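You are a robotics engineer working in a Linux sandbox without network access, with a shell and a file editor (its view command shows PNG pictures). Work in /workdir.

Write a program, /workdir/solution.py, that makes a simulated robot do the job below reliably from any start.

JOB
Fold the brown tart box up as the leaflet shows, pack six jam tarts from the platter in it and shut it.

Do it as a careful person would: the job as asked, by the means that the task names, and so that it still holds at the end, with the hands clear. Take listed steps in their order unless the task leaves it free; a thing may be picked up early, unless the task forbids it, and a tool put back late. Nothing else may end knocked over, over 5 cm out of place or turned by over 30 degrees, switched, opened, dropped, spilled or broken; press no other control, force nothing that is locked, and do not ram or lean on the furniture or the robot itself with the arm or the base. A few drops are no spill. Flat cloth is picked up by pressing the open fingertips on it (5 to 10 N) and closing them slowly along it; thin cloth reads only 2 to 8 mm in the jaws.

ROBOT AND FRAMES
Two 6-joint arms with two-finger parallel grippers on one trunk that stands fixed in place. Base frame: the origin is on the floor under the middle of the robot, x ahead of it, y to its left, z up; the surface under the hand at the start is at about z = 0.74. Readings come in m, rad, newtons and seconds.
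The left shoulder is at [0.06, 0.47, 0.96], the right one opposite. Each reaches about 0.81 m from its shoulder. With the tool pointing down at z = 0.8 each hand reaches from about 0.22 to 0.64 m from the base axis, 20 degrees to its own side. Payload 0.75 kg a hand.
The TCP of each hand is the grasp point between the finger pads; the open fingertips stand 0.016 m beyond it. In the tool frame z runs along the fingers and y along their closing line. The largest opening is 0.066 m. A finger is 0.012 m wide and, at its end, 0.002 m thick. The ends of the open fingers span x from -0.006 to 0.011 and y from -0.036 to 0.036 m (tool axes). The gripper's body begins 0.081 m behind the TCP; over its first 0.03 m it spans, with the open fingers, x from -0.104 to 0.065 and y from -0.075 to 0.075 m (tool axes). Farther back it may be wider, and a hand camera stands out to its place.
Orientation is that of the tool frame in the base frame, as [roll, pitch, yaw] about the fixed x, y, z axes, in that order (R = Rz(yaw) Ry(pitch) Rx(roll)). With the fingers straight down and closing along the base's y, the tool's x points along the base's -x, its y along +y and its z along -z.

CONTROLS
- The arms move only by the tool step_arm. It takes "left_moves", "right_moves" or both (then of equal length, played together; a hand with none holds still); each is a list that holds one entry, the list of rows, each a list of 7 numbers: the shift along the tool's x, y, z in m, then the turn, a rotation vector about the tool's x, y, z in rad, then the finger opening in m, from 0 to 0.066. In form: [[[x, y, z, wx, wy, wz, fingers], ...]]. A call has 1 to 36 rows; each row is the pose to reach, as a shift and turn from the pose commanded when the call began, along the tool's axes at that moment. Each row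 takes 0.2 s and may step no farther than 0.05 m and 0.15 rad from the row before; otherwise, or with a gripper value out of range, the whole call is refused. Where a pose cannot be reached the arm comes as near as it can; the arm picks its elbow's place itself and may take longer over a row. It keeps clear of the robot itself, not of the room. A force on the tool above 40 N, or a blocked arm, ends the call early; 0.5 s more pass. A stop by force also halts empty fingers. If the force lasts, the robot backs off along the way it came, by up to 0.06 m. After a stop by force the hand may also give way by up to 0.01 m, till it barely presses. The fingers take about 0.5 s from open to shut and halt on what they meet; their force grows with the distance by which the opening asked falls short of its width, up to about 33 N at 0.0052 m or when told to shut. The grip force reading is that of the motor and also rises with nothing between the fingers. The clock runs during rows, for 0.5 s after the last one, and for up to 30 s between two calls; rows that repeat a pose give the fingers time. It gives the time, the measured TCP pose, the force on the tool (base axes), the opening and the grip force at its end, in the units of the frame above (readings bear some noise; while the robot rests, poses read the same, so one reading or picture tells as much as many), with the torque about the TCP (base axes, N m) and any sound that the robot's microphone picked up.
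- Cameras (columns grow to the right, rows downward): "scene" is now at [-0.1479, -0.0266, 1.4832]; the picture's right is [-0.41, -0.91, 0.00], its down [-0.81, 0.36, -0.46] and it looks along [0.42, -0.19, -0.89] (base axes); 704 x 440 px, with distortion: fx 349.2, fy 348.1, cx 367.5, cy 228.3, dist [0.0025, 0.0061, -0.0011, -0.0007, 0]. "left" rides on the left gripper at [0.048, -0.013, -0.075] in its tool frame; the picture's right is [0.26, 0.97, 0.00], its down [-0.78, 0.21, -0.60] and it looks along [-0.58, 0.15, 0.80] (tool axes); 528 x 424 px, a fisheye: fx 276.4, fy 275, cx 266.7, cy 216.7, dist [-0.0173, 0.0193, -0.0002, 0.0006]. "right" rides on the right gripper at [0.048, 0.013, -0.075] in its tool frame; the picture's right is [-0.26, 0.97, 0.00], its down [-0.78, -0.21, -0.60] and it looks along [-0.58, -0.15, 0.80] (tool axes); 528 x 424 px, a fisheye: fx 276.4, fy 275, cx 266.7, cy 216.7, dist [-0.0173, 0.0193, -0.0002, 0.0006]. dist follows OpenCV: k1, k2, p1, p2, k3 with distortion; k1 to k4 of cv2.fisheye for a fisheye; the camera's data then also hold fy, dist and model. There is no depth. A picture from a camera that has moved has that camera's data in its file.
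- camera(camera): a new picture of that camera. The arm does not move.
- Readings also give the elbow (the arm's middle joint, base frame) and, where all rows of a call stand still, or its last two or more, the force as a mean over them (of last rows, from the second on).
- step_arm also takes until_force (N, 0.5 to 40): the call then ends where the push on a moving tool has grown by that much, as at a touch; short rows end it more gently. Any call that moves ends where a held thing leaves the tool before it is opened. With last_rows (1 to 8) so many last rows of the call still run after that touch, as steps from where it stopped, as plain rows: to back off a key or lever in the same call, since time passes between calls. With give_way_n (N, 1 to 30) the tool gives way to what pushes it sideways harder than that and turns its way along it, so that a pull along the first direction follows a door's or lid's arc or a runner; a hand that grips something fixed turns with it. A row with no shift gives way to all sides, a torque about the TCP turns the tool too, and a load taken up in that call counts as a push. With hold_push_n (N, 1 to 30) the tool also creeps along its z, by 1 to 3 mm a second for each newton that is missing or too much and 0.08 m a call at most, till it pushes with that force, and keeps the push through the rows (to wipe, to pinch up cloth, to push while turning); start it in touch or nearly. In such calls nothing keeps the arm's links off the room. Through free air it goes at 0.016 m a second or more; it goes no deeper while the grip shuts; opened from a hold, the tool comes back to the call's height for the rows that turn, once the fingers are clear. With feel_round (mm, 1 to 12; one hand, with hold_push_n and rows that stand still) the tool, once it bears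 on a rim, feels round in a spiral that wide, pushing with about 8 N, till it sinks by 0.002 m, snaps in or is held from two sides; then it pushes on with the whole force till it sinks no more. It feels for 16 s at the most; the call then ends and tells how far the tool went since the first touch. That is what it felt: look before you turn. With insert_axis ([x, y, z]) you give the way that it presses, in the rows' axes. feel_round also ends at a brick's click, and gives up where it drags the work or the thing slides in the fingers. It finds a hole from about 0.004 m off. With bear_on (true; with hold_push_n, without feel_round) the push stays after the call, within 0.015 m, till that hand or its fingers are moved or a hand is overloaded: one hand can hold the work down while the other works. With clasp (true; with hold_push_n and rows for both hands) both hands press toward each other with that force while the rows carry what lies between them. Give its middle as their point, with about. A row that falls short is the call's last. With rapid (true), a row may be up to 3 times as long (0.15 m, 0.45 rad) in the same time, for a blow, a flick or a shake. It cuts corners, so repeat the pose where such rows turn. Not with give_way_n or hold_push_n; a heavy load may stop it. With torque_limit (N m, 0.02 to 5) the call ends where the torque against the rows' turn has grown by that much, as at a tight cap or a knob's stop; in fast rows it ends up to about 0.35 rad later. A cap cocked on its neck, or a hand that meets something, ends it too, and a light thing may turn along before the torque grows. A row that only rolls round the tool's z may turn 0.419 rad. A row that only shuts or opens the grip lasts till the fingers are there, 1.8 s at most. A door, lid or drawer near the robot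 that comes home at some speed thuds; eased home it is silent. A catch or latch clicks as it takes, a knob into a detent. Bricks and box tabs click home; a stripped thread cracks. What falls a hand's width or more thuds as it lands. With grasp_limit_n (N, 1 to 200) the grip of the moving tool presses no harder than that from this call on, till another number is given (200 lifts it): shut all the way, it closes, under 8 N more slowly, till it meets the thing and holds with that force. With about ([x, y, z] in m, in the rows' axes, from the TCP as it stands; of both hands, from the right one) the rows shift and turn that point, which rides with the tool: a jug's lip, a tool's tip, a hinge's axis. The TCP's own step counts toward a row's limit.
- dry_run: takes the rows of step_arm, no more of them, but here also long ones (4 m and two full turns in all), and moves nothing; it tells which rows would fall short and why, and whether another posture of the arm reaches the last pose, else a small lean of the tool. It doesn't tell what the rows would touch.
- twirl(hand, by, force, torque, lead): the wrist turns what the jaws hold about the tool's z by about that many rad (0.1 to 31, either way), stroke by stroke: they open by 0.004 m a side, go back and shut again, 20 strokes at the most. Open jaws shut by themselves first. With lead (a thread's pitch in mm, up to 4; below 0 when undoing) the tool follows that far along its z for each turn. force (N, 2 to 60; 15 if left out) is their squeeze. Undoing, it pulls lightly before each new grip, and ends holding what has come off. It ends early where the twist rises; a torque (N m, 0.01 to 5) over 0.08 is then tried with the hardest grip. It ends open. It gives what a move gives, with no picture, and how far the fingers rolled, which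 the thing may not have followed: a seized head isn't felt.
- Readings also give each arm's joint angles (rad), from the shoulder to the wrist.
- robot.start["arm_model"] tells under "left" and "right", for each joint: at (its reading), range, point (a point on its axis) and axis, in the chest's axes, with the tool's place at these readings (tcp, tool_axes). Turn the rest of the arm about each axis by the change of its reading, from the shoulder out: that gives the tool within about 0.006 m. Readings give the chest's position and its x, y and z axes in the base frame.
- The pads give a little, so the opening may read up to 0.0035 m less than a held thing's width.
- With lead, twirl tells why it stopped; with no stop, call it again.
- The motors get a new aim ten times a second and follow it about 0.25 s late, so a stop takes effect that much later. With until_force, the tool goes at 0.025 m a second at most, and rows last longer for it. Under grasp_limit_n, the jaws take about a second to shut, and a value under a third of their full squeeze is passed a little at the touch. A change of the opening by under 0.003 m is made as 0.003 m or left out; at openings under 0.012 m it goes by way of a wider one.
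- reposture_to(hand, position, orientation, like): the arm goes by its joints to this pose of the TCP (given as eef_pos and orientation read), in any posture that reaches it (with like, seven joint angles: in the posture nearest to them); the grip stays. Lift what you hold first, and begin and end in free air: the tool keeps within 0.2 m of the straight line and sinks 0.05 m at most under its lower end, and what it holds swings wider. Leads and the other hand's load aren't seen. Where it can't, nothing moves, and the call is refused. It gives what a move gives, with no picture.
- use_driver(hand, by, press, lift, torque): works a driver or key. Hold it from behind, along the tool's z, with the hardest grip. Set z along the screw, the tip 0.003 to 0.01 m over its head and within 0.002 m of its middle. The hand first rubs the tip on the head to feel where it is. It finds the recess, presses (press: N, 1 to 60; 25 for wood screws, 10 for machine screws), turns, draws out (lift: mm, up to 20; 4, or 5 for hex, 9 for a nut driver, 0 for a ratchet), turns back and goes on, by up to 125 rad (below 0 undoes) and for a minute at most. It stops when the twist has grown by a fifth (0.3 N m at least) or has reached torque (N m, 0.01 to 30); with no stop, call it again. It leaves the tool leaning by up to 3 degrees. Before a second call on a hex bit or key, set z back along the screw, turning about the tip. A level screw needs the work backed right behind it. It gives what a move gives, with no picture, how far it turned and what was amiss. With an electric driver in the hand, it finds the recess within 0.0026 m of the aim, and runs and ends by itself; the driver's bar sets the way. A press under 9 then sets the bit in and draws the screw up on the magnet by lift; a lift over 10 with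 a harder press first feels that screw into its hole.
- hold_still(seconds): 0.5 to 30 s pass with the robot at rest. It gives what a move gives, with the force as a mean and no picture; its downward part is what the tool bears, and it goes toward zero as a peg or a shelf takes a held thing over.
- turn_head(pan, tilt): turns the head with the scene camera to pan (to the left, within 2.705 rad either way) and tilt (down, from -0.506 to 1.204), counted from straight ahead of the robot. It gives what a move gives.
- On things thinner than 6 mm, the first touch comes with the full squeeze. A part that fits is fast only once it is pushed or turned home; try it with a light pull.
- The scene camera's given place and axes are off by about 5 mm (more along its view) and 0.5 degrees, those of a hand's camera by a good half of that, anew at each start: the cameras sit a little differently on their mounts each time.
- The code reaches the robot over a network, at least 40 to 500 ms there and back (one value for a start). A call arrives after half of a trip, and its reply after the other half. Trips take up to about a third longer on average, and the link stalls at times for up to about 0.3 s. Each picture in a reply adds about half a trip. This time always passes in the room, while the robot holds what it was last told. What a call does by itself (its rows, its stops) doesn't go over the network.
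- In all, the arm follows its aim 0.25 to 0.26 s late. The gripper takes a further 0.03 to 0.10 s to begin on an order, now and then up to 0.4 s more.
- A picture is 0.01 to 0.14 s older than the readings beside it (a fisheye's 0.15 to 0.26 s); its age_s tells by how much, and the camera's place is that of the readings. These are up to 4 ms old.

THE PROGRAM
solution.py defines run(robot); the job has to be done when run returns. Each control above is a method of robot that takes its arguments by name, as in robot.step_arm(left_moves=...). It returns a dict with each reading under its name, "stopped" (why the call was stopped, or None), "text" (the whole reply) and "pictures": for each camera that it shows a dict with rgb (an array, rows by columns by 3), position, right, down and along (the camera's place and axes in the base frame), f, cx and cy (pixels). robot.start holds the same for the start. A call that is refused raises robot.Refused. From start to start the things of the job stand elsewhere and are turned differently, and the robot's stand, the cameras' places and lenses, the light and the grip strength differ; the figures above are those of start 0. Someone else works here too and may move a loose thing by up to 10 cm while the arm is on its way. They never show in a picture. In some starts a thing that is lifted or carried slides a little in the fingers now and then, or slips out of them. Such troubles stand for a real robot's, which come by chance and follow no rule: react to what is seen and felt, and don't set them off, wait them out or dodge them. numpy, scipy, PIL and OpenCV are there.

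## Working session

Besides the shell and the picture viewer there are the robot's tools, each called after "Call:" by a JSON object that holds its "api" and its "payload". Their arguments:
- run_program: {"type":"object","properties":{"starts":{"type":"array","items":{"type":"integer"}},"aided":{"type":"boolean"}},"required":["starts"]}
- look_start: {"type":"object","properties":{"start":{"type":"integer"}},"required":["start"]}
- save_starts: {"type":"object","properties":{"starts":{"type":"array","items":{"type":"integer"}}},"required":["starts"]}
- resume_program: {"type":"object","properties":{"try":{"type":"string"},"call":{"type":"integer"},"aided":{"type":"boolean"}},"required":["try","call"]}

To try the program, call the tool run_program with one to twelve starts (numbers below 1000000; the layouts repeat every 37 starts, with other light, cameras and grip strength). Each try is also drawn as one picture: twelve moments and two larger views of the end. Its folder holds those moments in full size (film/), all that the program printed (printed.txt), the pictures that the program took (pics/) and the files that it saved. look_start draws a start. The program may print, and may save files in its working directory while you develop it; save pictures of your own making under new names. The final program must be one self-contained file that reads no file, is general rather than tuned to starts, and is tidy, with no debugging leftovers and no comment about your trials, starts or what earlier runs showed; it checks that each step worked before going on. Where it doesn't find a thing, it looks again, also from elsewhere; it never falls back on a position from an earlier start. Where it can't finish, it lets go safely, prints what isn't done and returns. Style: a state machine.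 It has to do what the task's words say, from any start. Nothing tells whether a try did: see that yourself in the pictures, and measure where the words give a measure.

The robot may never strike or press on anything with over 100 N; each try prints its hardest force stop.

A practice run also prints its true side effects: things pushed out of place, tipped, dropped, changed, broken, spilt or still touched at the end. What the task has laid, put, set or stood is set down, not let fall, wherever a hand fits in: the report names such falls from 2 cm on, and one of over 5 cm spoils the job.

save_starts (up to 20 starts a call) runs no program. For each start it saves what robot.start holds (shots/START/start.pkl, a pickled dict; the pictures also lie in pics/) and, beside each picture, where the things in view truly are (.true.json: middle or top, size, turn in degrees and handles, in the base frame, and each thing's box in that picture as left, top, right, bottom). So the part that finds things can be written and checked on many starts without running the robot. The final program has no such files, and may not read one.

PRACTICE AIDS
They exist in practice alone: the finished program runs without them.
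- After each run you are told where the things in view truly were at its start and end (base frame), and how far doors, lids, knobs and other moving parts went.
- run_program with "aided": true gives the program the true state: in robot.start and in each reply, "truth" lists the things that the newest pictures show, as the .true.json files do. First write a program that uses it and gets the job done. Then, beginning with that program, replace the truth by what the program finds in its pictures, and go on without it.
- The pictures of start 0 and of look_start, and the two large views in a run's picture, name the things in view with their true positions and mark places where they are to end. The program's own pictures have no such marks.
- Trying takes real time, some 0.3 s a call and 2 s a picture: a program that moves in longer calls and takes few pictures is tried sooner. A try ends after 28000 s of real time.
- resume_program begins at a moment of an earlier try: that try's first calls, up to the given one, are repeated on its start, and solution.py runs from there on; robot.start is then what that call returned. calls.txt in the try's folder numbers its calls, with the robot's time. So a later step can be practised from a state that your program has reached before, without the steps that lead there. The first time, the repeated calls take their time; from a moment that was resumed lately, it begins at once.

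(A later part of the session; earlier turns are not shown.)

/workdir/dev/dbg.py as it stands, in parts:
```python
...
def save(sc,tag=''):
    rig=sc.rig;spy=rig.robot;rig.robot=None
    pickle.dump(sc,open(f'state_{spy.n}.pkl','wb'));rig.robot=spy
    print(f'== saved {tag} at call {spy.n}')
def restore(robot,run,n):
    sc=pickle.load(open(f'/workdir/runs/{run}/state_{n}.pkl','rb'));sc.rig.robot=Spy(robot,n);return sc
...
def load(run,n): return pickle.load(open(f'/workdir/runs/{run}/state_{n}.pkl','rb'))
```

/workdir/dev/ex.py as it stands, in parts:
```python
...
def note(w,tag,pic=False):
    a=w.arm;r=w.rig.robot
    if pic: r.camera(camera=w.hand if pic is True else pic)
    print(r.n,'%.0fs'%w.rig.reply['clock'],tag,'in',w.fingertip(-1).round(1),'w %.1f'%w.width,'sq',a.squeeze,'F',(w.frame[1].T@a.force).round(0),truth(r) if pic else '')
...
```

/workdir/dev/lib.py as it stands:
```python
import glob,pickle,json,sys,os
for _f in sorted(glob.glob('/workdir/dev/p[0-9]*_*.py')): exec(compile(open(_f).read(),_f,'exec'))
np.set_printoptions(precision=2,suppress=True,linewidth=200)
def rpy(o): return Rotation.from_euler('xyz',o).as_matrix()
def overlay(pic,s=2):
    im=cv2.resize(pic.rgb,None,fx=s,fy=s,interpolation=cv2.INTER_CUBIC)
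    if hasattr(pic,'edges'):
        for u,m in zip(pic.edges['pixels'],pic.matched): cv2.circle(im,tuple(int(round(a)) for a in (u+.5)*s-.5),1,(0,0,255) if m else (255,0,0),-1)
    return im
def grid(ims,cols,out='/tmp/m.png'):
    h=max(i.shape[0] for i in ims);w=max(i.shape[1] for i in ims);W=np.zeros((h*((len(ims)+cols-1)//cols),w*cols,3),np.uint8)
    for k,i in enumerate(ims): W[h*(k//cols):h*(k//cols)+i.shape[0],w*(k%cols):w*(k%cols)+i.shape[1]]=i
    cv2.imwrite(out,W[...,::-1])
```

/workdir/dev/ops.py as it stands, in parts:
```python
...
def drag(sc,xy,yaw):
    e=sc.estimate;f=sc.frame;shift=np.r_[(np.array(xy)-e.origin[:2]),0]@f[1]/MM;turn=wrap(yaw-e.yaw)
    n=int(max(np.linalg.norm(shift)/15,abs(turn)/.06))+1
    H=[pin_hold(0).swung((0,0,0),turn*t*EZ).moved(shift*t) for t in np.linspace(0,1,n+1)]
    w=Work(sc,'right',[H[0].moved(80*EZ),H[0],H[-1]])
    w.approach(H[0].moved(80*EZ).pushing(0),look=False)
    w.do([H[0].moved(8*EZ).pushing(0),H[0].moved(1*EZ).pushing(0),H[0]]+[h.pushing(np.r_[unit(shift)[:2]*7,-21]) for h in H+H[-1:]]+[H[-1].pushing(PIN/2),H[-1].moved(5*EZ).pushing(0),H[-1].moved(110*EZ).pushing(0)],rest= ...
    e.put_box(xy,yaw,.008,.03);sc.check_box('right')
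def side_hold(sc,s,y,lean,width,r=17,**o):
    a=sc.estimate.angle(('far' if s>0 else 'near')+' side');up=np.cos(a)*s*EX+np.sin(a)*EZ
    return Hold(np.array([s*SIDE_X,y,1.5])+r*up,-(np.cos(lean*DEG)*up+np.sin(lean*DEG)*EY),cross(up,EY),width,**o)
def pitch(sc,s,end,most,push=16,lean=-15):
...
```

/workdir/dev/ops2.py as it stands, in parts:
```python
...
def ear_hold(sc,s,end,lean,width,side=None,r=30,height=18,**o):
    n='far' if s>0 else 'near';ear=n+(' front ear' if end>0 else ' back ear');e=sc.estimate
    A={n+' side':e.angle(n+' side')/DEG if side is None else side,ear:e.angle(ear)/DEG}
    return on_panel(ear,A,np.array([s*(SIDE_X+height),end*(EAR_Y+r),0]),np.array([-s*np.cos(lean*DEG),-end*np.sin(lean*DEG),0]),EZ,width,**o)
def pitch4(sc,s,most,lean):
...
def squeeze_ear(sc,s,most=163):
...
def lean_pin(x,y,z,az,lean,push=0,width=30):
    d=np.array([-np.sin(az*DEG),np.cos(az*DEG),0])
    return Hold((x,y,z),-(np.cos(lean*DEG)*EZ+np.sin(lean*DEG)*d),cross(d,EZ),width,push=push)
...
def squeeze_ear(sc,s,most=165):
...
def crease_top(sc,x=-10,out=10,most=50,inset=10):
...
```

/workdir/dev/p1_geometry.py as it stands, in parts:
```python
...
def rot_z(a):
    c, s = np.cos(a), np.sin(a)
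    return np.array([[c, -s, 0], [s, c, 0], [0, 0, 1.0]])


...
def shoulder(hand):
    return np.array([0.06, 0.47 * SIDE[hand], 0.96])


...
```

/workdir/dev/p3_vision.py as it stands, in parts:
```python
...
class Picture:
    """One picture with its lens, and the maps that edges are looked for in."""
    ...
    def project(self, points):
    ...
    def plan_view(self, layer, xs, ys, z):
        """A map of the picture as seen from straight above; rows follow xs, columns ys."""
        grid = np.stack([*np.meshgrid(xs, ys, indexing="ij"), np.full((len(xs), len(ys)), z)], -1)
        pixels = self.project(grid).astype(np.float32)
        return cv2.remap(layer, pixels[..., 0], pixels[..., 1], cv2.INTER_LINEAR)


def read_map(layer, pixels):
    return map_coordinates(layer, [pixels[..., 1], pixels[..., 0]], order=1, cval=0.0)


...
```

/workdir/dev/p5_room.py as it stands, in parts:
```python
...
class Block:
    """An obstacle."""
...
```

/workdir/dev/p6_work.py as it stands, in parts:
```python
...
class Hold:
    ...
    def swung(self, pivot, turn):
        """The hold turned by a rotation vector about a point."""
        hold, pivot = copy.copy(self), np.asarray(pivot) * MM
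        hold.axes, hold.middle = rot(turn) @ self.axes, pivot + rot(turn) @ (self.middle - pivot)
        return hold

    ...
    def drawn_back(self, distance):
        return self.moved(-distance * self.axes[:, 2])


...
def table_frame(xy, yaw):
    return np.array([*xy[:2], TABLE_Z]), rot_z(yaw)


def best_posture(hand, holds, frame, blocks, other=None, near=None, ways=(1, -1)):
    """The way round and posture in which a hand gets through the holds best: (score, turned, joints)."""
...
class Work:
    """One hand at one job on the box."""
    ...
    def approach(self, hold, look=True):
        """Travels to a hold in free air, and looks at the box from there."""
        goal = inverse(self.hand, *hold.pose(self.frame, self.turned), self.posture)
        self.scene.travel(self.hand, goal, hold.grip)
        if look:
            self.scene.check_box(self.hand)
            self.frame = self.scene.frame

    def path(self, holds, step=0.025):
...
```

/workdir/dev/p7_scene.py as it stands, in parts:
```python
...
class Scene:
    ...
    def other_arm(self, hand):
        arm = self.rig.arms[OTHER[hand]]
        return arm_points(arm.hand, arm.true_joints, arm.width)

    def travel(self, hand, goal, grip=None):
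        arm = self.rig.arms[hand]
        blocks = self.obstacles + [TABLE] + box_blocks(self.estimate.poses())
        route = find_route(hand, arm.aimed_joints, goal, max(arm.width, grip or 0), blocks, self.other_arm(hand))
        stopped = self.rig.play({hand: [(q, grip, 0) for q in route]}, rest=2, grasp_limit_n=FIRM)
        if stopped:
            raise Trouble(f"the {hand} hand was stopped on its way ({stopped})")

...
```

```bash
cd /workdir && cat >> dev/ops2.py <<'E'
def left_pin(sc,x=10,y=130,z=3.5,ways=(1,-1),least=15,reach=.56):
    f=sc.frame;v=(shoulder('left')-f[0])@f[1]-np.array([x,y,0])*MM
    az=np.degrees(np.arctan2(-v[0],v[1]));lean=max(least,np.degrees(np.arcsin((np.hypot(*v[:2])-reach)/.216)))
    H=lambda zz,p=0: lean_pin(x,y,zz,az,lean,p,10)
    print('pin az %.0f lean %.0f'%(az,lean))
    L=Work(sc,'left',[H(z).drawn_back(80),H(z)],ways)
    L.approach(H(z).drawn_back(80),look=False);L.do([H(z).drawn_back(14),H(z+2)]+[H(z,PIN)]*3,rest=1);note(L,'pin')
    return L,H
E
cat > solution.py <<'E'
import sys;sys.path.insert(0,'/workdir/dev')
from ops2 import *
def run(robot):
    sc=restore(robot,'089_start3',168);r=sc.rig.robot;e=sc.estimate
    L,H=left_pin(sc)
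    for s in (1,-1): squeeze_ear(sc,s)
    L.do([H(3.5,PIN/2),H(8),H(3.5).drawn_back(90)],rest=1);sc.travel('left',HOME['left'],OPEN);save(sc)
    pitch(sc,-1,1,62,lean=-6);save(sc)
    pitch4(sc,-1,92,12);save(sc)
    crease_top(sc);save(sc)
E
cat > /tmp/t.py <<'E'
import sys;sys.path.insert(0,'/workdir/dev')
from ops2 import *
sc=load('089_start3',168);x,y=10,130
f=sc.frame;v=(shoulder('left')-f[0])@f[1]-np.array([x,y,0])*MM
az=np.degrees(np.arctan2(-v[0],v[1]));lean=np.degrees(np.arcsin((np.hypot(*v[:2])-.56)/.216));print(az,lean)
H=lambda zz,p=0: lean_pin(x,y,zz,az,lean,p,10)
why('left',[H(3.5).drawn_back(80),H(3.5)],sc.frame,sc.obstacles,sc.other_arm('left'))
E
python /tmp/t.py
```

```text
41.78774310243416 28.402853485683657
left 1 reach 0.564 q4 0.64..0.65 margin [2.1  0.17 0.64 3.05 1.54 3.05] gaps [128.94   6.06] other -6
left 1 reach 0.564 q4 -0.65..-0.64 margin [ 2.1   0.17  0.64 -0.09  1.18 -0.09] gaps [128.94   6.06] other -6
left -1 reach 0.557 q4 0.60..0.62 margin [ 2.1   0.19  0.7   3.05  1.57 -0.09] gaps [125.19   1.05] other 24
left -1 reach 0.557 q4 -0.62..-0.60 margin [ 2.1   0.19  0.7  -0.09  1.21  3.05] gaps [125.19   1.05] other 24
```

```bash
cd /workdir && cat >> dev/ops2.py <<'E'
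def things3(sc):
    sc.things={'platter':Block([.529,.113,.745],rot_z(-3*DEG),(.085,.135,.005))}
    for i,c in enumerate([(.574,.112),(.579,.198),(.566,.021),(.492,.207),(.487,.114),(.483,.03)]): sc.things[i]=Block([*c,.7605],np.eye(3),(.025,.025,.0105))
E
sed -i "s/    L,H=left_pin(sc)/    things3(sc);sc.travel('right',inverse('right',np.array([.45,-.33,.93]),DOWN));L,H=left_pin(sc,0,125)/" solution.py
sed -i "s/x,y=10,130/x,y=0,125;things3(sc)/; s/,sc.other_arm('left'))/)/" /tmp/t.py; python /tmp/t.py
```

```text
40.85102502119897 27.547601358363515
left 1 reach 0.564 q4 0.66..0.67 margin [2.08 0.17 0.64 3.05 1.52 3.05] gaps [129.33  28.76 118.39 183.18  87.18 164.83  79.99  40.74] 
left 1 reach 0.564 q4 -0.67..-0.66 margin [ 2.08  0.17  0.64 -0.09  1.16 -0.09] gaps [129.33  28.76 118.39 183.18  87.18 164.83  79.99  40.74] 
left -1 reach 0.557 q4 0.62..0.63 margin [ 2.08  0.2   0.7   3.05  1.56 -0.09] gaps [119.42  24.45 118.14 182.59  87.04 155.21  78.88  39.27] 
left -1 reach 0.557 q4 -0.63..-0.62 margin [ 2.08  0.2   0.7  -0.09  1.2   3.05] gaps [119.42  24.45 118.14 182.59  87.04 155.21  78.88  39.27] 
```

Call:
{"api": "resume_program", "payload": {"try": "089_start3", "call": 168, "aided": true}}

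```text
start 3: the program crashed; ended at 312 s after 28 calls; force stops 0; side effects: none; picture: runs/090_start3/film.png
truly, at the start (base frame, m): brown tart box middle [0.439, -0.214, 0.742], turned 173.0 degrees; jam tart middle [0.573, 0.11, 0.761], turned 18.0 degrees; brown tart box inside top [0.438, -0.215, 0.743], turned 173.0 degrees; jam tart middle [0.577, 0.196, 0.761], turned 42.0 degrees; jam tart middle [0.566, 0.018, 0.761], turned 32.0 degrees; jam tart middle [0.491, 0.204, 0.761], turned 78.0 degrees; jam tart middle [0.486, 0.11, 0.761], turned 1.0 degrees; jam tart middle [0.483, 0.027, 0.761], turned 43.0 degrees; brown tart box front wall middle [0.454, -0.091, 0.742], turned to -0.1 degrees (shut 90.0, open 0.0); brown tart box right front ear middle [0.338, -0.074, 0.742], turned to 0.0 degrees (shut 90.0, open 0.0); brown tart box wall top middle [0.458, -0.067, 0.742], turned to -0.0 degrees (shut 90.0, open 0.0); brown tart box right side middle [0.321, -0.198, 0.742], turned to 0.0 degrees (shut 90.0, open 0.0); brown tart box inner wall middle [0.461, -0.042, 0.742], turned to -0.0 degrees (shut 90.0, open 0.0); brown tart box left front ear middle [0.572, -0.104, 0.742], turned to 0.0 degrees (shut 90.0, open 0.0); brown tart box left side middle [0.556, -0.229, 0.742], turned to 0.0 degrees (shut 90.0, open 0.0); platter middle [0.529, 0.111, 0.745], turned -3.0 degrees
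truly, at the end (base frame, m): brown tart box middle [0.419, -0.206, 0.742], turned 173.0 degrees; jam tart middle [0.574, 0.114, 0.761], turned 17.0 degrees; brown tart box inside top [0.419, -0.208, 0.743], turned 173.0 degrees; jam tart middle [0.579, 0.2, 0.761], turned 41.0 degrees; jam tart middle [0.565, 0.023, 0.761], turned 31.0 degrees; jam tart middle [0.493, 0.209, 0.761], turned 77.0 degrees; jam tart middle [0.487, 0.116, 0.761], turned 1.0 degrees; jam tart middle [0.483, 0.033, 0.761], turned 43.0 degrees; brown tart box right back ear middle [0.328, -0.293, 0.769], turned to 91.1 degrees (shut 90.0, open 0.0); brown tart box right side middle [0.317, -0.193, 0.762], turned to 73.2 degrees (shut 90.0, open 0.0); brown tart box back wall middle [0.404, -0.329, 0.742], turned to -0.0 degrees (shut 90.0, open 0.0); brown tart box right lid wing middle [0.28, -0.434, 0.742], turned to 0.0 degrees (shut 90.0, open 0.0); brown tart box left back ear middle [0.483, -0.314, 0.768], turned to 89.2 degrees (shut 90.0, open 0.0); brown tart box lid middle [0.388, -0.446, 0.741], turned to 0.0 degrees (shut 90.0, open 0.0); brown tart box right front ear middle [0.355, -0.088, 0.769], turned to 66.6 degrees (shut 90.0, open 0.0); brown tart box left side middle [0.52, -0.219, 0.763], turned to 77.6 degrees (shut 90.0, open 0.0)
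truly, parts that move: brown tart box front wall turns from 90 (shut) to 0 (open) degrees: -0.1 at the start, -0.1 to 0.1 on the way, -0 at the end; brown tart box right front ear turns from 90 (shut) to 0 (open) degrees: 0 at the start, 0 to 66.7 on the way, 66.6 at the end; brown tart box wall top turns from 90 (shut) to 0 (open) degrees: -0 at the start, -0 to 0.3 on the way, 0.3 at the end; brown tart box right side turns from 90 (shut) to 0 (open) degrees: 0 at the start, 0 to 85.6 on the way, 73.2 at the end; brown tart box inner wall turns from 90 (shut) to 0 (open) degrees: -0 at the start, -0 to 0.1 on the way, 0.1 at the end; brown tart box left front ear turns from 90 (shut) to 0 (open) degrees: 0 at the start, 0 to 67.3 on the way, 67.2 at the end; brown tart box left side turns from 90 (shut) to 0 (open) degrees: 0 at the start, 0 to 81.5 on the way, 77.6 at the end; brown tart box left back ear turns from 90 (shut) to 0 (open) degrees: 68.7 at the start, 68.6 to 163.9 on the way, 89.2 at the end
 far front ear=67.2 far side=75.8 box=[0.42, -0.206] -7.0 tilt 0
179 279s 115 in [104.9 -73.9  27.9] w 37.5 sq 0.6 F [-3. -3.  2.] far back ear=108.5 top=0.3 near front ear=66.6 far front ear=67.2 far side=81.4 box=[0.419, -0.206] -7.0 tilt 0
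181 282s most in [100.7 -74.9  27. ] w 12.0 sq 0.9 F [-3. -3.  1.] far back ear=163.8 top=0.3 near front ear=66.6 far side=80.7 far front ear=67.2 box=[0.419, -0.207] -8.0 tilt 0
   look 183 0.94 [ 420.54 -200.31] -7.4 {'far side': 75.1, 'far front ear': 66.6, 'far back ear': 88.0, 'near side': 70.1, 'near front ear': 64.8, 'near back ear': 62.4} | top=0.3 near front ear=66.6 far back ear=89.2 far front ear=67.2 far side=77.7 box=[0.419, -0.207] -8.0 tilt 0
   look 185 0.96 [ 418.76 -199.5 ] -7.1 {'far side': 76.4, 'far front ear': 66.7, 'far back ear': 87.8, 'near side': 70.2, 'near front ear': 64.9, 'near back ear': 62.2} | top=0.3 near front ear=66.6 near back ear=62.0 far front ear=67.2 near side=71.9 box=[0.419, -0.207] -8.0 tilt 0
188 293s in in [-130.3  -76.    26.8] w 64.5 sq 0.0 F [ 1.  1. -1.] top=0.3 near back ear=62.0 near front ear=66.6 far front ear=67.2 near side=71.9 box=[0.419, -0.207] -8.0 tilt 0
190 297s 115 in [-104.7  -73.7   26.2] w 37.0 sq 0.0 F [-2. -3.  1.] near back ear=114.9 top=0.3 near front ear=66.6 near side=85.6 far front ear=67.2 box=[0.419, -0.207] -8.0 tilt 0
192 301s most in [-100.7  -75.8   25.8] w 9.2 sq 1.0 F [ 2.  1. -2.] near back ear=163.6 top=0.3 near front ear=66.6 near side=81.4 far front ear=67.2 box=[0.42, -0.207] -7.0 tilt 0
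   look 194 0.94 [ 420.27 -199.18] -6.8 {'far side': 77.0, 'far front ear': 66.8, 'far back ear': 87.8, 'near side': 73.7, 'near front ear': 65.0, 'near back ear': 90.3} | top=0.3 near front ear=66.6 near back ear=91.1 far front ear=67.2 near side=73.2 box=[0.42, -0.207] -7.0 tilt 0
== saved  at call 196
Traceback (most recent call last):
  File "solution.py", line 8, in run
    pitch(sc,-1,1,62,lean=-6);save(sc)
    ~~~~~^^^^^^^^^^^^^^^^^^^^
  File "/workdir/dev/ops.py", line 75, in pitch
    w=Work(sc,'right',[op.drawn_back(70),op,at(most/2),at(most)])
  File "/workdir/dev/p6_work.py", line 103, in __init__
    raise Trouble(f"the {hand} hand can't work where the box stands")
lib.Trouble: the right hand can't work where the box stands
```

```bash
cd /workdir && cat > dev/feas.py <<'E'
from ops2 import *
class FakeE:
    def __init__(s,A): s.A=A
    def angle(s,k): return s.A.get(k,0)*DEG
class FakeS:
    def __init__(s,A): s.estimate=FakeE(A)
S=FakeS({'near side':73,'far side':75,'near front ear':66,'far front ear':66,'near back ear':89,'far back ear':89})
def pitch_holds(s,lean,most=62):
    shut=side_hold(S,s,76,lean,3);op=side_hold(S,s,76,lean,24)
    at=lambda a: shut.swung((0,FRONT_Y,1.5),-a*DEG*EX)
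    return [op.drawn_back(70),op,at(most/2),at(most)]
def back_holds(s,lean,most=92):
    op=ear_hold(S,s,1,lean,24);shut=ear_hold(S,s,1,lean,3,side=80)
    at=lambda a: shut.swung((0,BACK_Y,1.5),a*DEG*EX)
    return [op.drawn_back(70),op,at(most/2),at(most)]
def show(name,hand,options,yaws=(-20,0,20),xs=np.arange(.33,.52,.03),ys=np.arange(-.34,-.07,.03),blocks=[SHOULDER_PLATE]):
    print(name)
    for x in xs[::-1]:
        row=''
        for yaw in yaws:
            for y in ys[::-1]:
                f=table_frame((x,y),yaw*DEG);c='.'
                for i,H in enumerate(options):
                    if best_posture(hand,H,f,blocks): c=str(i);break
                row+=c
            row+='  '
        print('  %.2f'%x,row)
E
cat > /tmp/t.py <<'E'
import sys;sys.path.insert(0,'/workdir/dev')
from feas import *
print('columns y=-.10 .. -.34 ; yaw -20,0,20')
sc=load('090_start3',196)
why('right',pitch_holds(-1,-6),sc.frame,[SHOULDER_PLATE])
show('front pitch','right',[pitch_holds(-1,l) for l in (-6,-15,-25)])
show('back pitch','right',[back_holds(-1,l) for l in (12,0,25)])
E
time python /tmp/t.py
```

```text
columns y=-.10 .. -.34 ; yaw -20,0,20
right 1 reach 0.615 q4 0.55..2.23 margin [ 1.87 -0.28 -0.1   2.38 -0.04  2.39] gaps [32.3] 
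right 1 reach 0.615 q4 -2.23..-0.55 margin [ 1.87 -0.28 -0.1   0.28 -0.4  -0.02] gaps [32.3] 
right -1 reach 0.610 q4 0.53..2.24 margin [ 1.87 -0.27 -0.1   2.37 -0.05 -0.03] gaps [32.15] 
right -1 reach 0.610 q4 -2.24..-0.53 margin [ 1.87 -0.27 -0.1   0.28 -0.41  2.38] gaps [32.15] 
front pitch
  0.51 .........1  ......1000  .210000000  
  0.48 .........1  .....10000  .210000122  
  0.45 ........10  .....10000  2222222...  
  0.42 .......110  ....1.000.  ..........  
  0.39 .......100  ..........  ..........  
  0.36 ..........  ..........  ..........  
  0.33 ..........  ..........  ..........  
back pitch
  0.51 ...1100000  .110000000  000000011.  
  0.48 ...1000000  1100000000  000000001.  
  0.45 ...0000000  1000000000  0000000011  
  0.42 ...0000000  1000000000  0000000011  
  0.39 ..00000000  0000000000  000000000.  
  0.36 ..00000000  0000000000  ..........  
  0.33 ..22200000  .222222222  ..........  
real	0m2.483s
user	0m2.598s
sys	0m0.044s
```

```bash
cd /workdir && cat > solution.py <<'E'
import sys;sys.path.insert(0,'/workdir/dev')
from ops2 import *
def run(robot):
    sc=restore(robot,'090_start3',196);r=sc.rig.robot;e=sc.estimate
    drag(sc,(.44,-.28),0*DEG)
    pitch(sc,-1,1,62,lean=-6);save(sc)
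    drag(sc,(.405,-.185),-3*DEG);save(sc)
    pitch4(sc,-1,92,12);save(sc)
    crease_top(sc);save(sc)
E
ls shots | head -50 | tr '\n' ' '; ls shots/5 shots/5/pics; python -c "
import pickle,json
d=pickle.load(open('shots/5/start.pkl','rb'));print(d.keys());print(d['text'][:1500])"
```

```text
0 1 10 11 12 13 14 15 16 17 18 19 2 20 21 22 23 24 25 26 27 28 29 3 30 31 32 33 34 35 36 4 5 6 7 8 9 shots/5:
pics
start.pkl

shots/5/pics:
000_left.json
000_left.png
000_left.true.json
000_right.json
000_right.png
000_right.true.json
000_scene.json
000_scene.png
000_scene.true.json
dict_keys(['stopped', 'text', 'clock', 'left_eef_pos', 'left_orientation', 'left_ft_force', 'left_torque', 'left_grip_width', 'left_gripper_force', 'left_joint angles', 'left_elbow', 'right_eef_pos', 'right_orientation', 'right_ft_force', 'right_torque', 'right_grip_width', 'right_gripper_force', 'right_joint angles', 'right_elbow', 'chest position', 'chest axes', 'head pan, tilt', 'pictures', 'arm_model'])
clock: 0.0
left_eef_pos: [0.3887, 0.1514, 0.9722]
left_orientation: [3.126, -0.016, 3.138]
left_ft_force: [0.4, 0.0, -0.3]
left_torque: [0.0, 0.02, -0.01]
left_grip_width: 0.0659
left_gripper_force: 0.1
left_joint angles: [0.77, 0.377, 0.0, 1.346, 0.002, 1.443, 0.766]
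left_elbow: [0.179, 0.3549, 1.217]
right_eef_pos: [0.3329, -0.1153, 1.0219]
right_orientation: [-3.124, -0.012, -3.138]
right_ft_force: [0.4, -0.1, 0.9]
right_torque: [0.02, 0.03, -0.01]
right_grip_width: 0.0659
right_gripper_force: 0.0
right_joint angles: [0.915, 0.325, 0.0, 1.26, 0.0, 1.581, 0.911]
right_elbow: [0.1531, -0.3499, 1.2251]
chest position: [0.0, 0.0, 0.96]
chest axes: [[1.0, 0.0, 0.0], [0.0, 1.0, 0.0], [0.0, 0.0, 1.0]]
head pan, tilt: [-0.363, 1.114]
```

Call:
{"api": "resume_program", "payload": {"try": "090_start3", "call": 196, "aided": true}}

```text
start 3: the program crashed; ended at 366 s after 30 calls; force stops 0; side effects: none; picture: runs/091_start3/film.png
truly, at the start (base frame, m): brown tart box middle [0.439, -0.214, 0.742], turned 173.0 degrees; jam tart middle [0.573, 0.11, 0.761], turned 18.0 degrees; brown tart box inside top [0.438, -0.215, 0.743], turned 173.0 degrees; jam tart middle [0.577, 0.196, 0.761], turned 42.0 degrees; jam tart middle [0.566, 0.018, 0.761], turned 32.0 degrees; jam tart middle [0.491, 0.204, 0.761], turned 78.0 degrees; jam tart middle [0.486, 0.11, 0.761], turned 1.0 degrees; jam tart middle [0.483, 0.027, 0.761], turned 43.0 degrees; brown tart box front wall middle [0.454, -0.091, 0.742], turned to -0.1 degrees (shut 90.0, open 0.0); brown tart box right front ear middle [0.338, -0.074, 0.742], turned to 0.0 degrees (shut 90.0, open 0.0); brown tart box wall top middle [0.458, -0.067, 0.742], turned to -0.0 degrees (shut 90.0, open 0.0); brown tart box right side middle [0.321, -0.198, 0.742], turned to 0.0 degrees (shut 90.0, open 0.0); brown tart box inner wall middle [0.461, -0.042, 0.742], turned to -0.0 degrees (shut 90.0, open 0.0); brown tart box left front ear middle [0.572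, -0.104, 0.742], turned to 0.0 degrees (shut 90.0, open 0.0); brown tart box left side middle [0.556, -0.229, 0.742], turned to 0.0 degrees (shut 90.0, open 0.0); platter middle [0.529, 0.111, 0.745], turned -3.0 degrees
truly, at the end (base frame, m): brown tart box middle [0.421, -0.196, 0.741], turned -178.0 degrees; jam tart middle [0.574, 0.114, 0.761], turned 17.0 degrees; brown tart box inside top [0.421, -0.198, 0.743], turned -178.0 degrees; jam tart middle [0.579, 0.2, 0.761], turned 41.0 degrees; jam tart middle [0.565, 0.023, 0.761], turned 31.0 degrees; jam tart middle [0.493, 0.209, 0.761], turned 77.0 degrees; jam tart middle [0.487, 0.116, 0.761], turned 1.0 degrees; jam tart middle [0.483, 0.033, 0.761], turned 43.0 degrees; brown tart box right front ear middle [0.339, -0.09, 0.769], turned to 67.1 degrees (shut 90.0, open 0.0); brown tart box wall top middle [0.416, -0.051, 0.757], turned to 0.3 degrees (shut 90.0, open 0.0); brown tart box inner wall middle [0.415, -0.028, 0.766], turned to 0.1 degrees (shut 90.0, open 0.0); brown tart box front wall middle [0.417, -0.074, 0.749], turned to 19.9 degrees (shut 90.0, open 0.0); brown tart box right side middle [0.319, -0.2, 0.762], turned to 73.3 degrees (shut 90.0, open 0.0); brown tart box left front ear middle [0.496, -0.085, 0.769], turned to 67.0 degrees (shut 90.0, open 0.0); brown tart box right back ear middle [0.346, -0.297, 0.769], turned to 90.0 degrees (shut 90.0, open 0.0); brown tart box left side middle [0.524, -0.193, 0.762], turned to 72.7 degrees (shut 90.0, open 0.0)
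truly, parts that move: brown tart box front wall turns from 90 (shut) to 0 (open) degrees: -0.1 at the start, -0.1 to 47.3 on the way, 19.9 at the end; brown tart box right front ear turns from 90 (shut) to 0 (open) degrees: 0 at the start, 0 to 75.4 on the way, 67.1 at the end; brown tart box wall top turns from 90 (shut) to 0 (open) degrees: -0 at the start, -0 to 0.3 on the way, 0.3 at the end; brown tart box right side turns from 90 (shut) to 0 (open) degrees: 0 at the start, 0 to 85.6 on the way, 73.3 at the end; brown tart box inner wall turns from 90 (shut) to 0 (open) degrees: -0 at the start, -0 to 0.1 on the way, 0.1 at the end; brown tart box left front ear turns from 90 (shut) to 0 (open) degrees: 0 at the start, 0 to 71.8 on the way, 67 at the end; brown tart box left side turns from 90 (shut) to 0 (open) degrees: 0 at the start, 0 to 81.5 on the way, 72.7 at the end; brown tart box left back ear turns from 90 (shut) to 0 (open) degrees: 68.7 at the start, 68.6 to 163.9 on the way, 88.8 at the end
ront=19.9 near back ear=90.8 far front ear=67.0 top=0.3 far back ear=88.8 box=[0.417, -0.202] -1.0 tilt 0
== saved  at call 212
   look 214 0.73 [ 414.95 -193.07] -0.1 {'front': 20.5, 'far side': 76.9, 'far front ear': 67.0, 'far back ear': 87.7, 'near side': 73.4, 'near front ear': 65.6, 'near back ear': 90.1} | near front ear=66.6 top=0.3 front=19.9 near side=73.0 far front ear=67.0 near back ear=90.8 far side=72.7 box=[0.417, -0.202] -1.0 tilt 0
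216 350s grip in [-75.5 111.3  24.7] w 1.8 sq 32.6 F [0. 2. 6.] near front ear=65.6 front=19.9 top=0.3 near side=73.0 far front ear=67.0 far side=72.7 near back ear=90.8 box=[0.417, -0.201] -1.0 tilt 0
218 353s third in [-72.9  69.6 131. ] w 2.0 sq 33.5 F [2. 3. 1.] near front ear=66.9 front=19.9 top=0.3 near side=76.0 far front ear=67.0 far side=72.7 near back ear=90.6 box=[0.419, -0.218] 0.0 tilt 28
220 356s 2/3 in [-73.8 -18.8 201.3] w 2.0 sq 33.3 F [3. 1. 0.] near front ear=67.7 front=19.9 top=0.3 near side=74.3 far front ear=67.0 far side=72.7 near back ear=90.2 box=[0.418, -0.255] 2.0 tilt 59
222 359s most in [ -74.4 -130.9  212.3] w 2.2 sq 32.8 F [-2. -1. 11.] near front ear=70.9 front=19.9 top=0.3 near side=73.0 far front ear=67.0 far side=72.7 near back ear=90.0 box=[0.416, -0.304] 3.0 tilt 89
224 363s down in [-73.2 112.1  23.2] w 1.8 sq 33.0 F [-3. -3.  1.] near front ear=68.3 front=19.9 top=0.3 near side=78.5 far front ear=67.0 far side=72.7 near back ear=90.0 box=[0.421, -0.196] 2.0 tilt 0
   look 226 0.66 [ 419.72 -187.85] 2.7 {'front': 20.5, 'back': 29.2, 'lid': -3.3, 'far side': 76.8, 'far front ear': 67.0, 'far back ear': 87.6, 'near side': 73.2, 'near front ear': 65.7, 'near back ear': 90.0} | near front ear=67.1 top=0.3 front=19.9 near side=73.3 far front ear=67.0 near back ear=90.0 far side=72.7 box=[0.421, -0.196] 2.0 tilt 0
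== saved  at call 226
Traceback (most recent call last):
  File "solution.py", line 9, in run
    crease_top(sc);save(sc)
    ~~~~~~~~~~^^^^
  File "/workdir/dev/ops2.py", line 197, in crease_top
    w=Work(sc,'right',[first(0).drawn_back(55),first(0),H(0,0,13),H(0,most,4)])
  File "/workdir/dev/p6_work.py", line 103, in __init__
    raise Trouble(f"the {hand} hand can't work where the box stands")
lib.Trouble: the right hand can't work where the box stands
```

```bash
cd /workdir && python -c "
import cv2,numpy as np
ims=[cv2.imread(f'shots/{n}/pics/000_scene.png') for n in (0,1,2,4,5,6)]
cv2.imwrite('/tmp/m.png',np.vstack([np.hstack(ims[i:i+2]) for i in (0,2,4)]))"; cat shots/5/pics/000_scene.true.json | head -c 700
```

```text
{"time_s": 0.0, "things": [{"name": "brown tart box", "centre": [0.441, -0.23, 0.741], "size": [0.193, 0.203, 0.003], "yaw": -170.0, "tilt": 0, "foot_top_z": [0.74, 0.743], "box": [315, 113, 411, 189]}, {"name": "jam tart", "centre": [0.372, 0.073, 0.761], "size": [0.05, 0.05, 0.021], "yaw": -71.0, "tilt": 0, "foot_top_z": [0.75, 0.771], "box": [248, 186, 268, 205]}, {"name": "brown tart box inside", "top": [0.441, -0.232, 0.743], "size": [0.166, 0.166], "yaw": -170.0}, {"name": "jam tart", "centre": [0.465, 0.156, 0.761], "size": [0.05, 0.05, 0.021], "yaw": -12.0, "tilt": 0, "foot_top_z": [0.75, 0.771], "box": [208, 167, 229, 186]}, {"name": "jam tart", "centre": [0.288, 0.162, 0.761], "siz
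```

View /tmp/m.png

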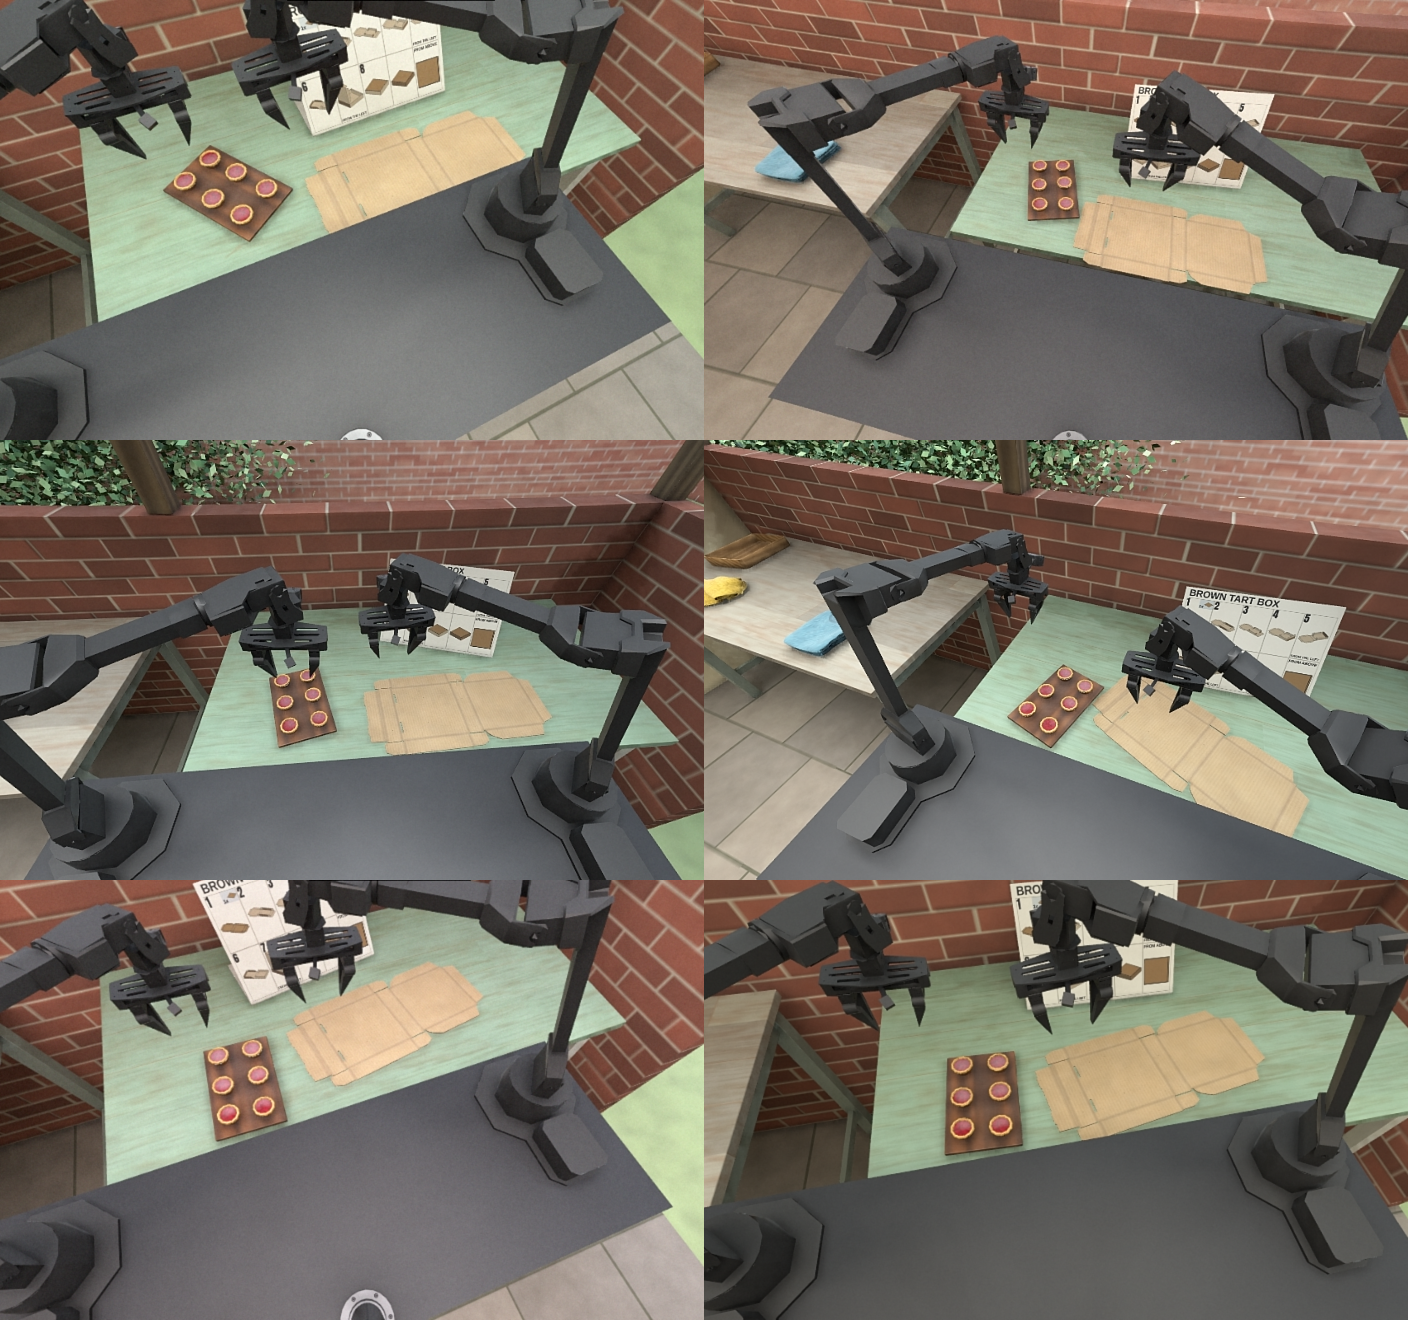

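```bash
cd /workdir && cat > /tmp/t.py <<'E'
import sys;sys.path.insert(0,'/workdir/dev')
from lib import *
R=[]
for n in range(37):
    d=pickle.load(open(f'shots/{n}/start.pkl','rb'));p=Picture('scene',d['pictures']['scene'])
    T=json.load(open(f'shots/{n}/pics/000_scene.true.json'))['things']
    sm=cv2.GaussianBlur(p.rgb.astype(np.float32),(0,0),.7)+6;blue=np.log(sm[...,2]/sm[...,1])
    def at(P):
        u=p.project(np.array(P));ok=read_map(p.clear,u)>-1
        return np.array([np.median(read_map(l,u)) for l in (p.light,p.warmth,blue)])
    b=[t for t in T if t['name']=='brown tart box'][0];ta=[t for t in T if t['name']=='jam tart'];pl=[t for t in T if t['name']=='platter']
    xs,ys=np.arange(.25,.65,.005),np.arange(-.7,.4,.005)
    W,L,B,C=[p.plan_view(l.astype(np.float32),xs,ys,.74) for l in (p.warmth,p.light,blue,p.clear)]
    m=C>.99;tw=np.percentile(W[m],25);m&=W<tw+.05;tab=np.array([np.median(a[m]) for a in (L,W,B)])
    card=at([np.array(b['centre'])+[i,j,0] for i in (-.05,0,.05) for j in (-.05,0,.05)])
    jam=at([np.array(t['centre'])+[i,j,.008] for t in ta for i in (-.008,.008) for j in (-.008,.008)])
    crust=at([np.array(t['centre'])+[.022*np.cos(a),.022*np.sin(a),.009] for t in ta for a in range(6)])
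    pf=at([np.array(pl[0]['centre'])+rot_z(pl[0]['yaw']*DEG)@[i,j,.005] for i in (-.005,.005) for j in (-.045,0,.045)]) if pl else tab*np.nan
    w=(p.light>tab[0]-.1)&(p.warmth>tab[1]+.08)&(blue>tab[2]-.05)
    lf=np.array([np.median(a[w]) for a in (p.light,p.warmth,blue)])
    R.append(np.r_[tab,card-tab,jam-tab,crust-tab,pf-tab,lf-tab,len(ta),len(pl)])
R=np.array(R)
for i,k in enumerate('table card jam crust platter leaflet'.split()): print(k,np.nanpercentile(R[:,3*i:3*i+3],[0,10,50,90,100],axis=0).T.round(2).tolist())
print(R[:,-2],R[:,-1]);print(pl)
E
python /tmp/t.py; ls runs/*/pics/*scene.png | sed 's/\/pics.*//' | sort -u | tr '\n' ' '
```

```text
table [[4.84, 5.03, 5.12, 5.27, 5.39], [-0.19, -0.15, -0.11, -0.08, -0.04], [-0.26, -0.2, -0.18, -0.13, -0.09]]
card [[0.06, 0.12, 0.16, 0.19, 0.21], [0.19, 0.25, 0.26, 0.27, 0.27], [-0.11, -0.09, -0.08, -0.07, -0.06]]
jam [[-0.23, -0.19, -0.13, -0.05, 0.02], [0.41, 0.44, 0.55, 0.61, 0.75], [-0.06, 0.04, 0.11, 0.19, 0.21]]
crust [[-0.5, -0.32, -0.16, -0.06, 0.05], [0.33, 0.38, 0.42, 0.47, 0.49], [-0.19, -0.16, -0.11, -0.07, -0.03]]
platter [[-0.62, -0.55, -0.48, -0.43, -0.39], [0.36, 0.37, 0.39, 0.41, 0.42], [-0.06, -0.04, -0.01, 0.01, 0.03]]
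leaflet [[-0.04, -0.02, 0.04, 0.1, 0.15], [0.13, 0.15, 0.17, 0.19, 0.31], [-0.02, 0.05, 0.06, 0.08, 0.1]]
[6. 6. 6. 6. 6. 6. 6. 6. 6. 6. 6. 6. 6. 6. 6. 6. 6. 6. 6. 6. 6. 6. 6. 6. 6. 6. 6. 6. 6. 6. 6. 6. 6. 6. 6. 6. 6.] [1. 1. 1. 1. 1. 1. 1. 0. 1. 1. 1. 1. 1. 1. 1. 1. 1. 1. 1. 1. 1. 1. 1. 1. 1. 1. 1. 1. 1. 1. 1. 0. 1. 1. 1. 1. 1.]
[{'name': 'platter', 'centre': [0.454, 0.099, 0.745], 'size': [0.17, 0.27, 0.01], 'yaw': -75.0, 'tilt': 0, 'foot_top_z': [0.74, 0.75], 'box': [235, 207, 326, 302]}]
runs/003_start8 runs/004_start6 runs/005_start6 runs/006_start6 runs/007_start1 runs/007_start8 runs/008_start1 runs/009_start1 runs/009_start25 runs/010_start2 runs/011_start2 runs/039_start2 runs/042_start2 runs/043_start2 runs/046_start3 runs/047_start3 runs/047_start4 runs/047_start5 runs/047_start6 runs/047_start7 runs/047_start8 runs/048_start3 runs/052_start3 runs/054_start3 runs/055_start3 runs/057_start3 runs/059_start3 runs/064_start3 runs/065_start3 runs/066_start3 runs/068_start3 runs/069_start3 runs/070_start3 runs/071_start3 runs/073_start3 runs/074_start3 runs/082_start3 runs/084_start3 runs/085_start3 runs/091_start3 
```

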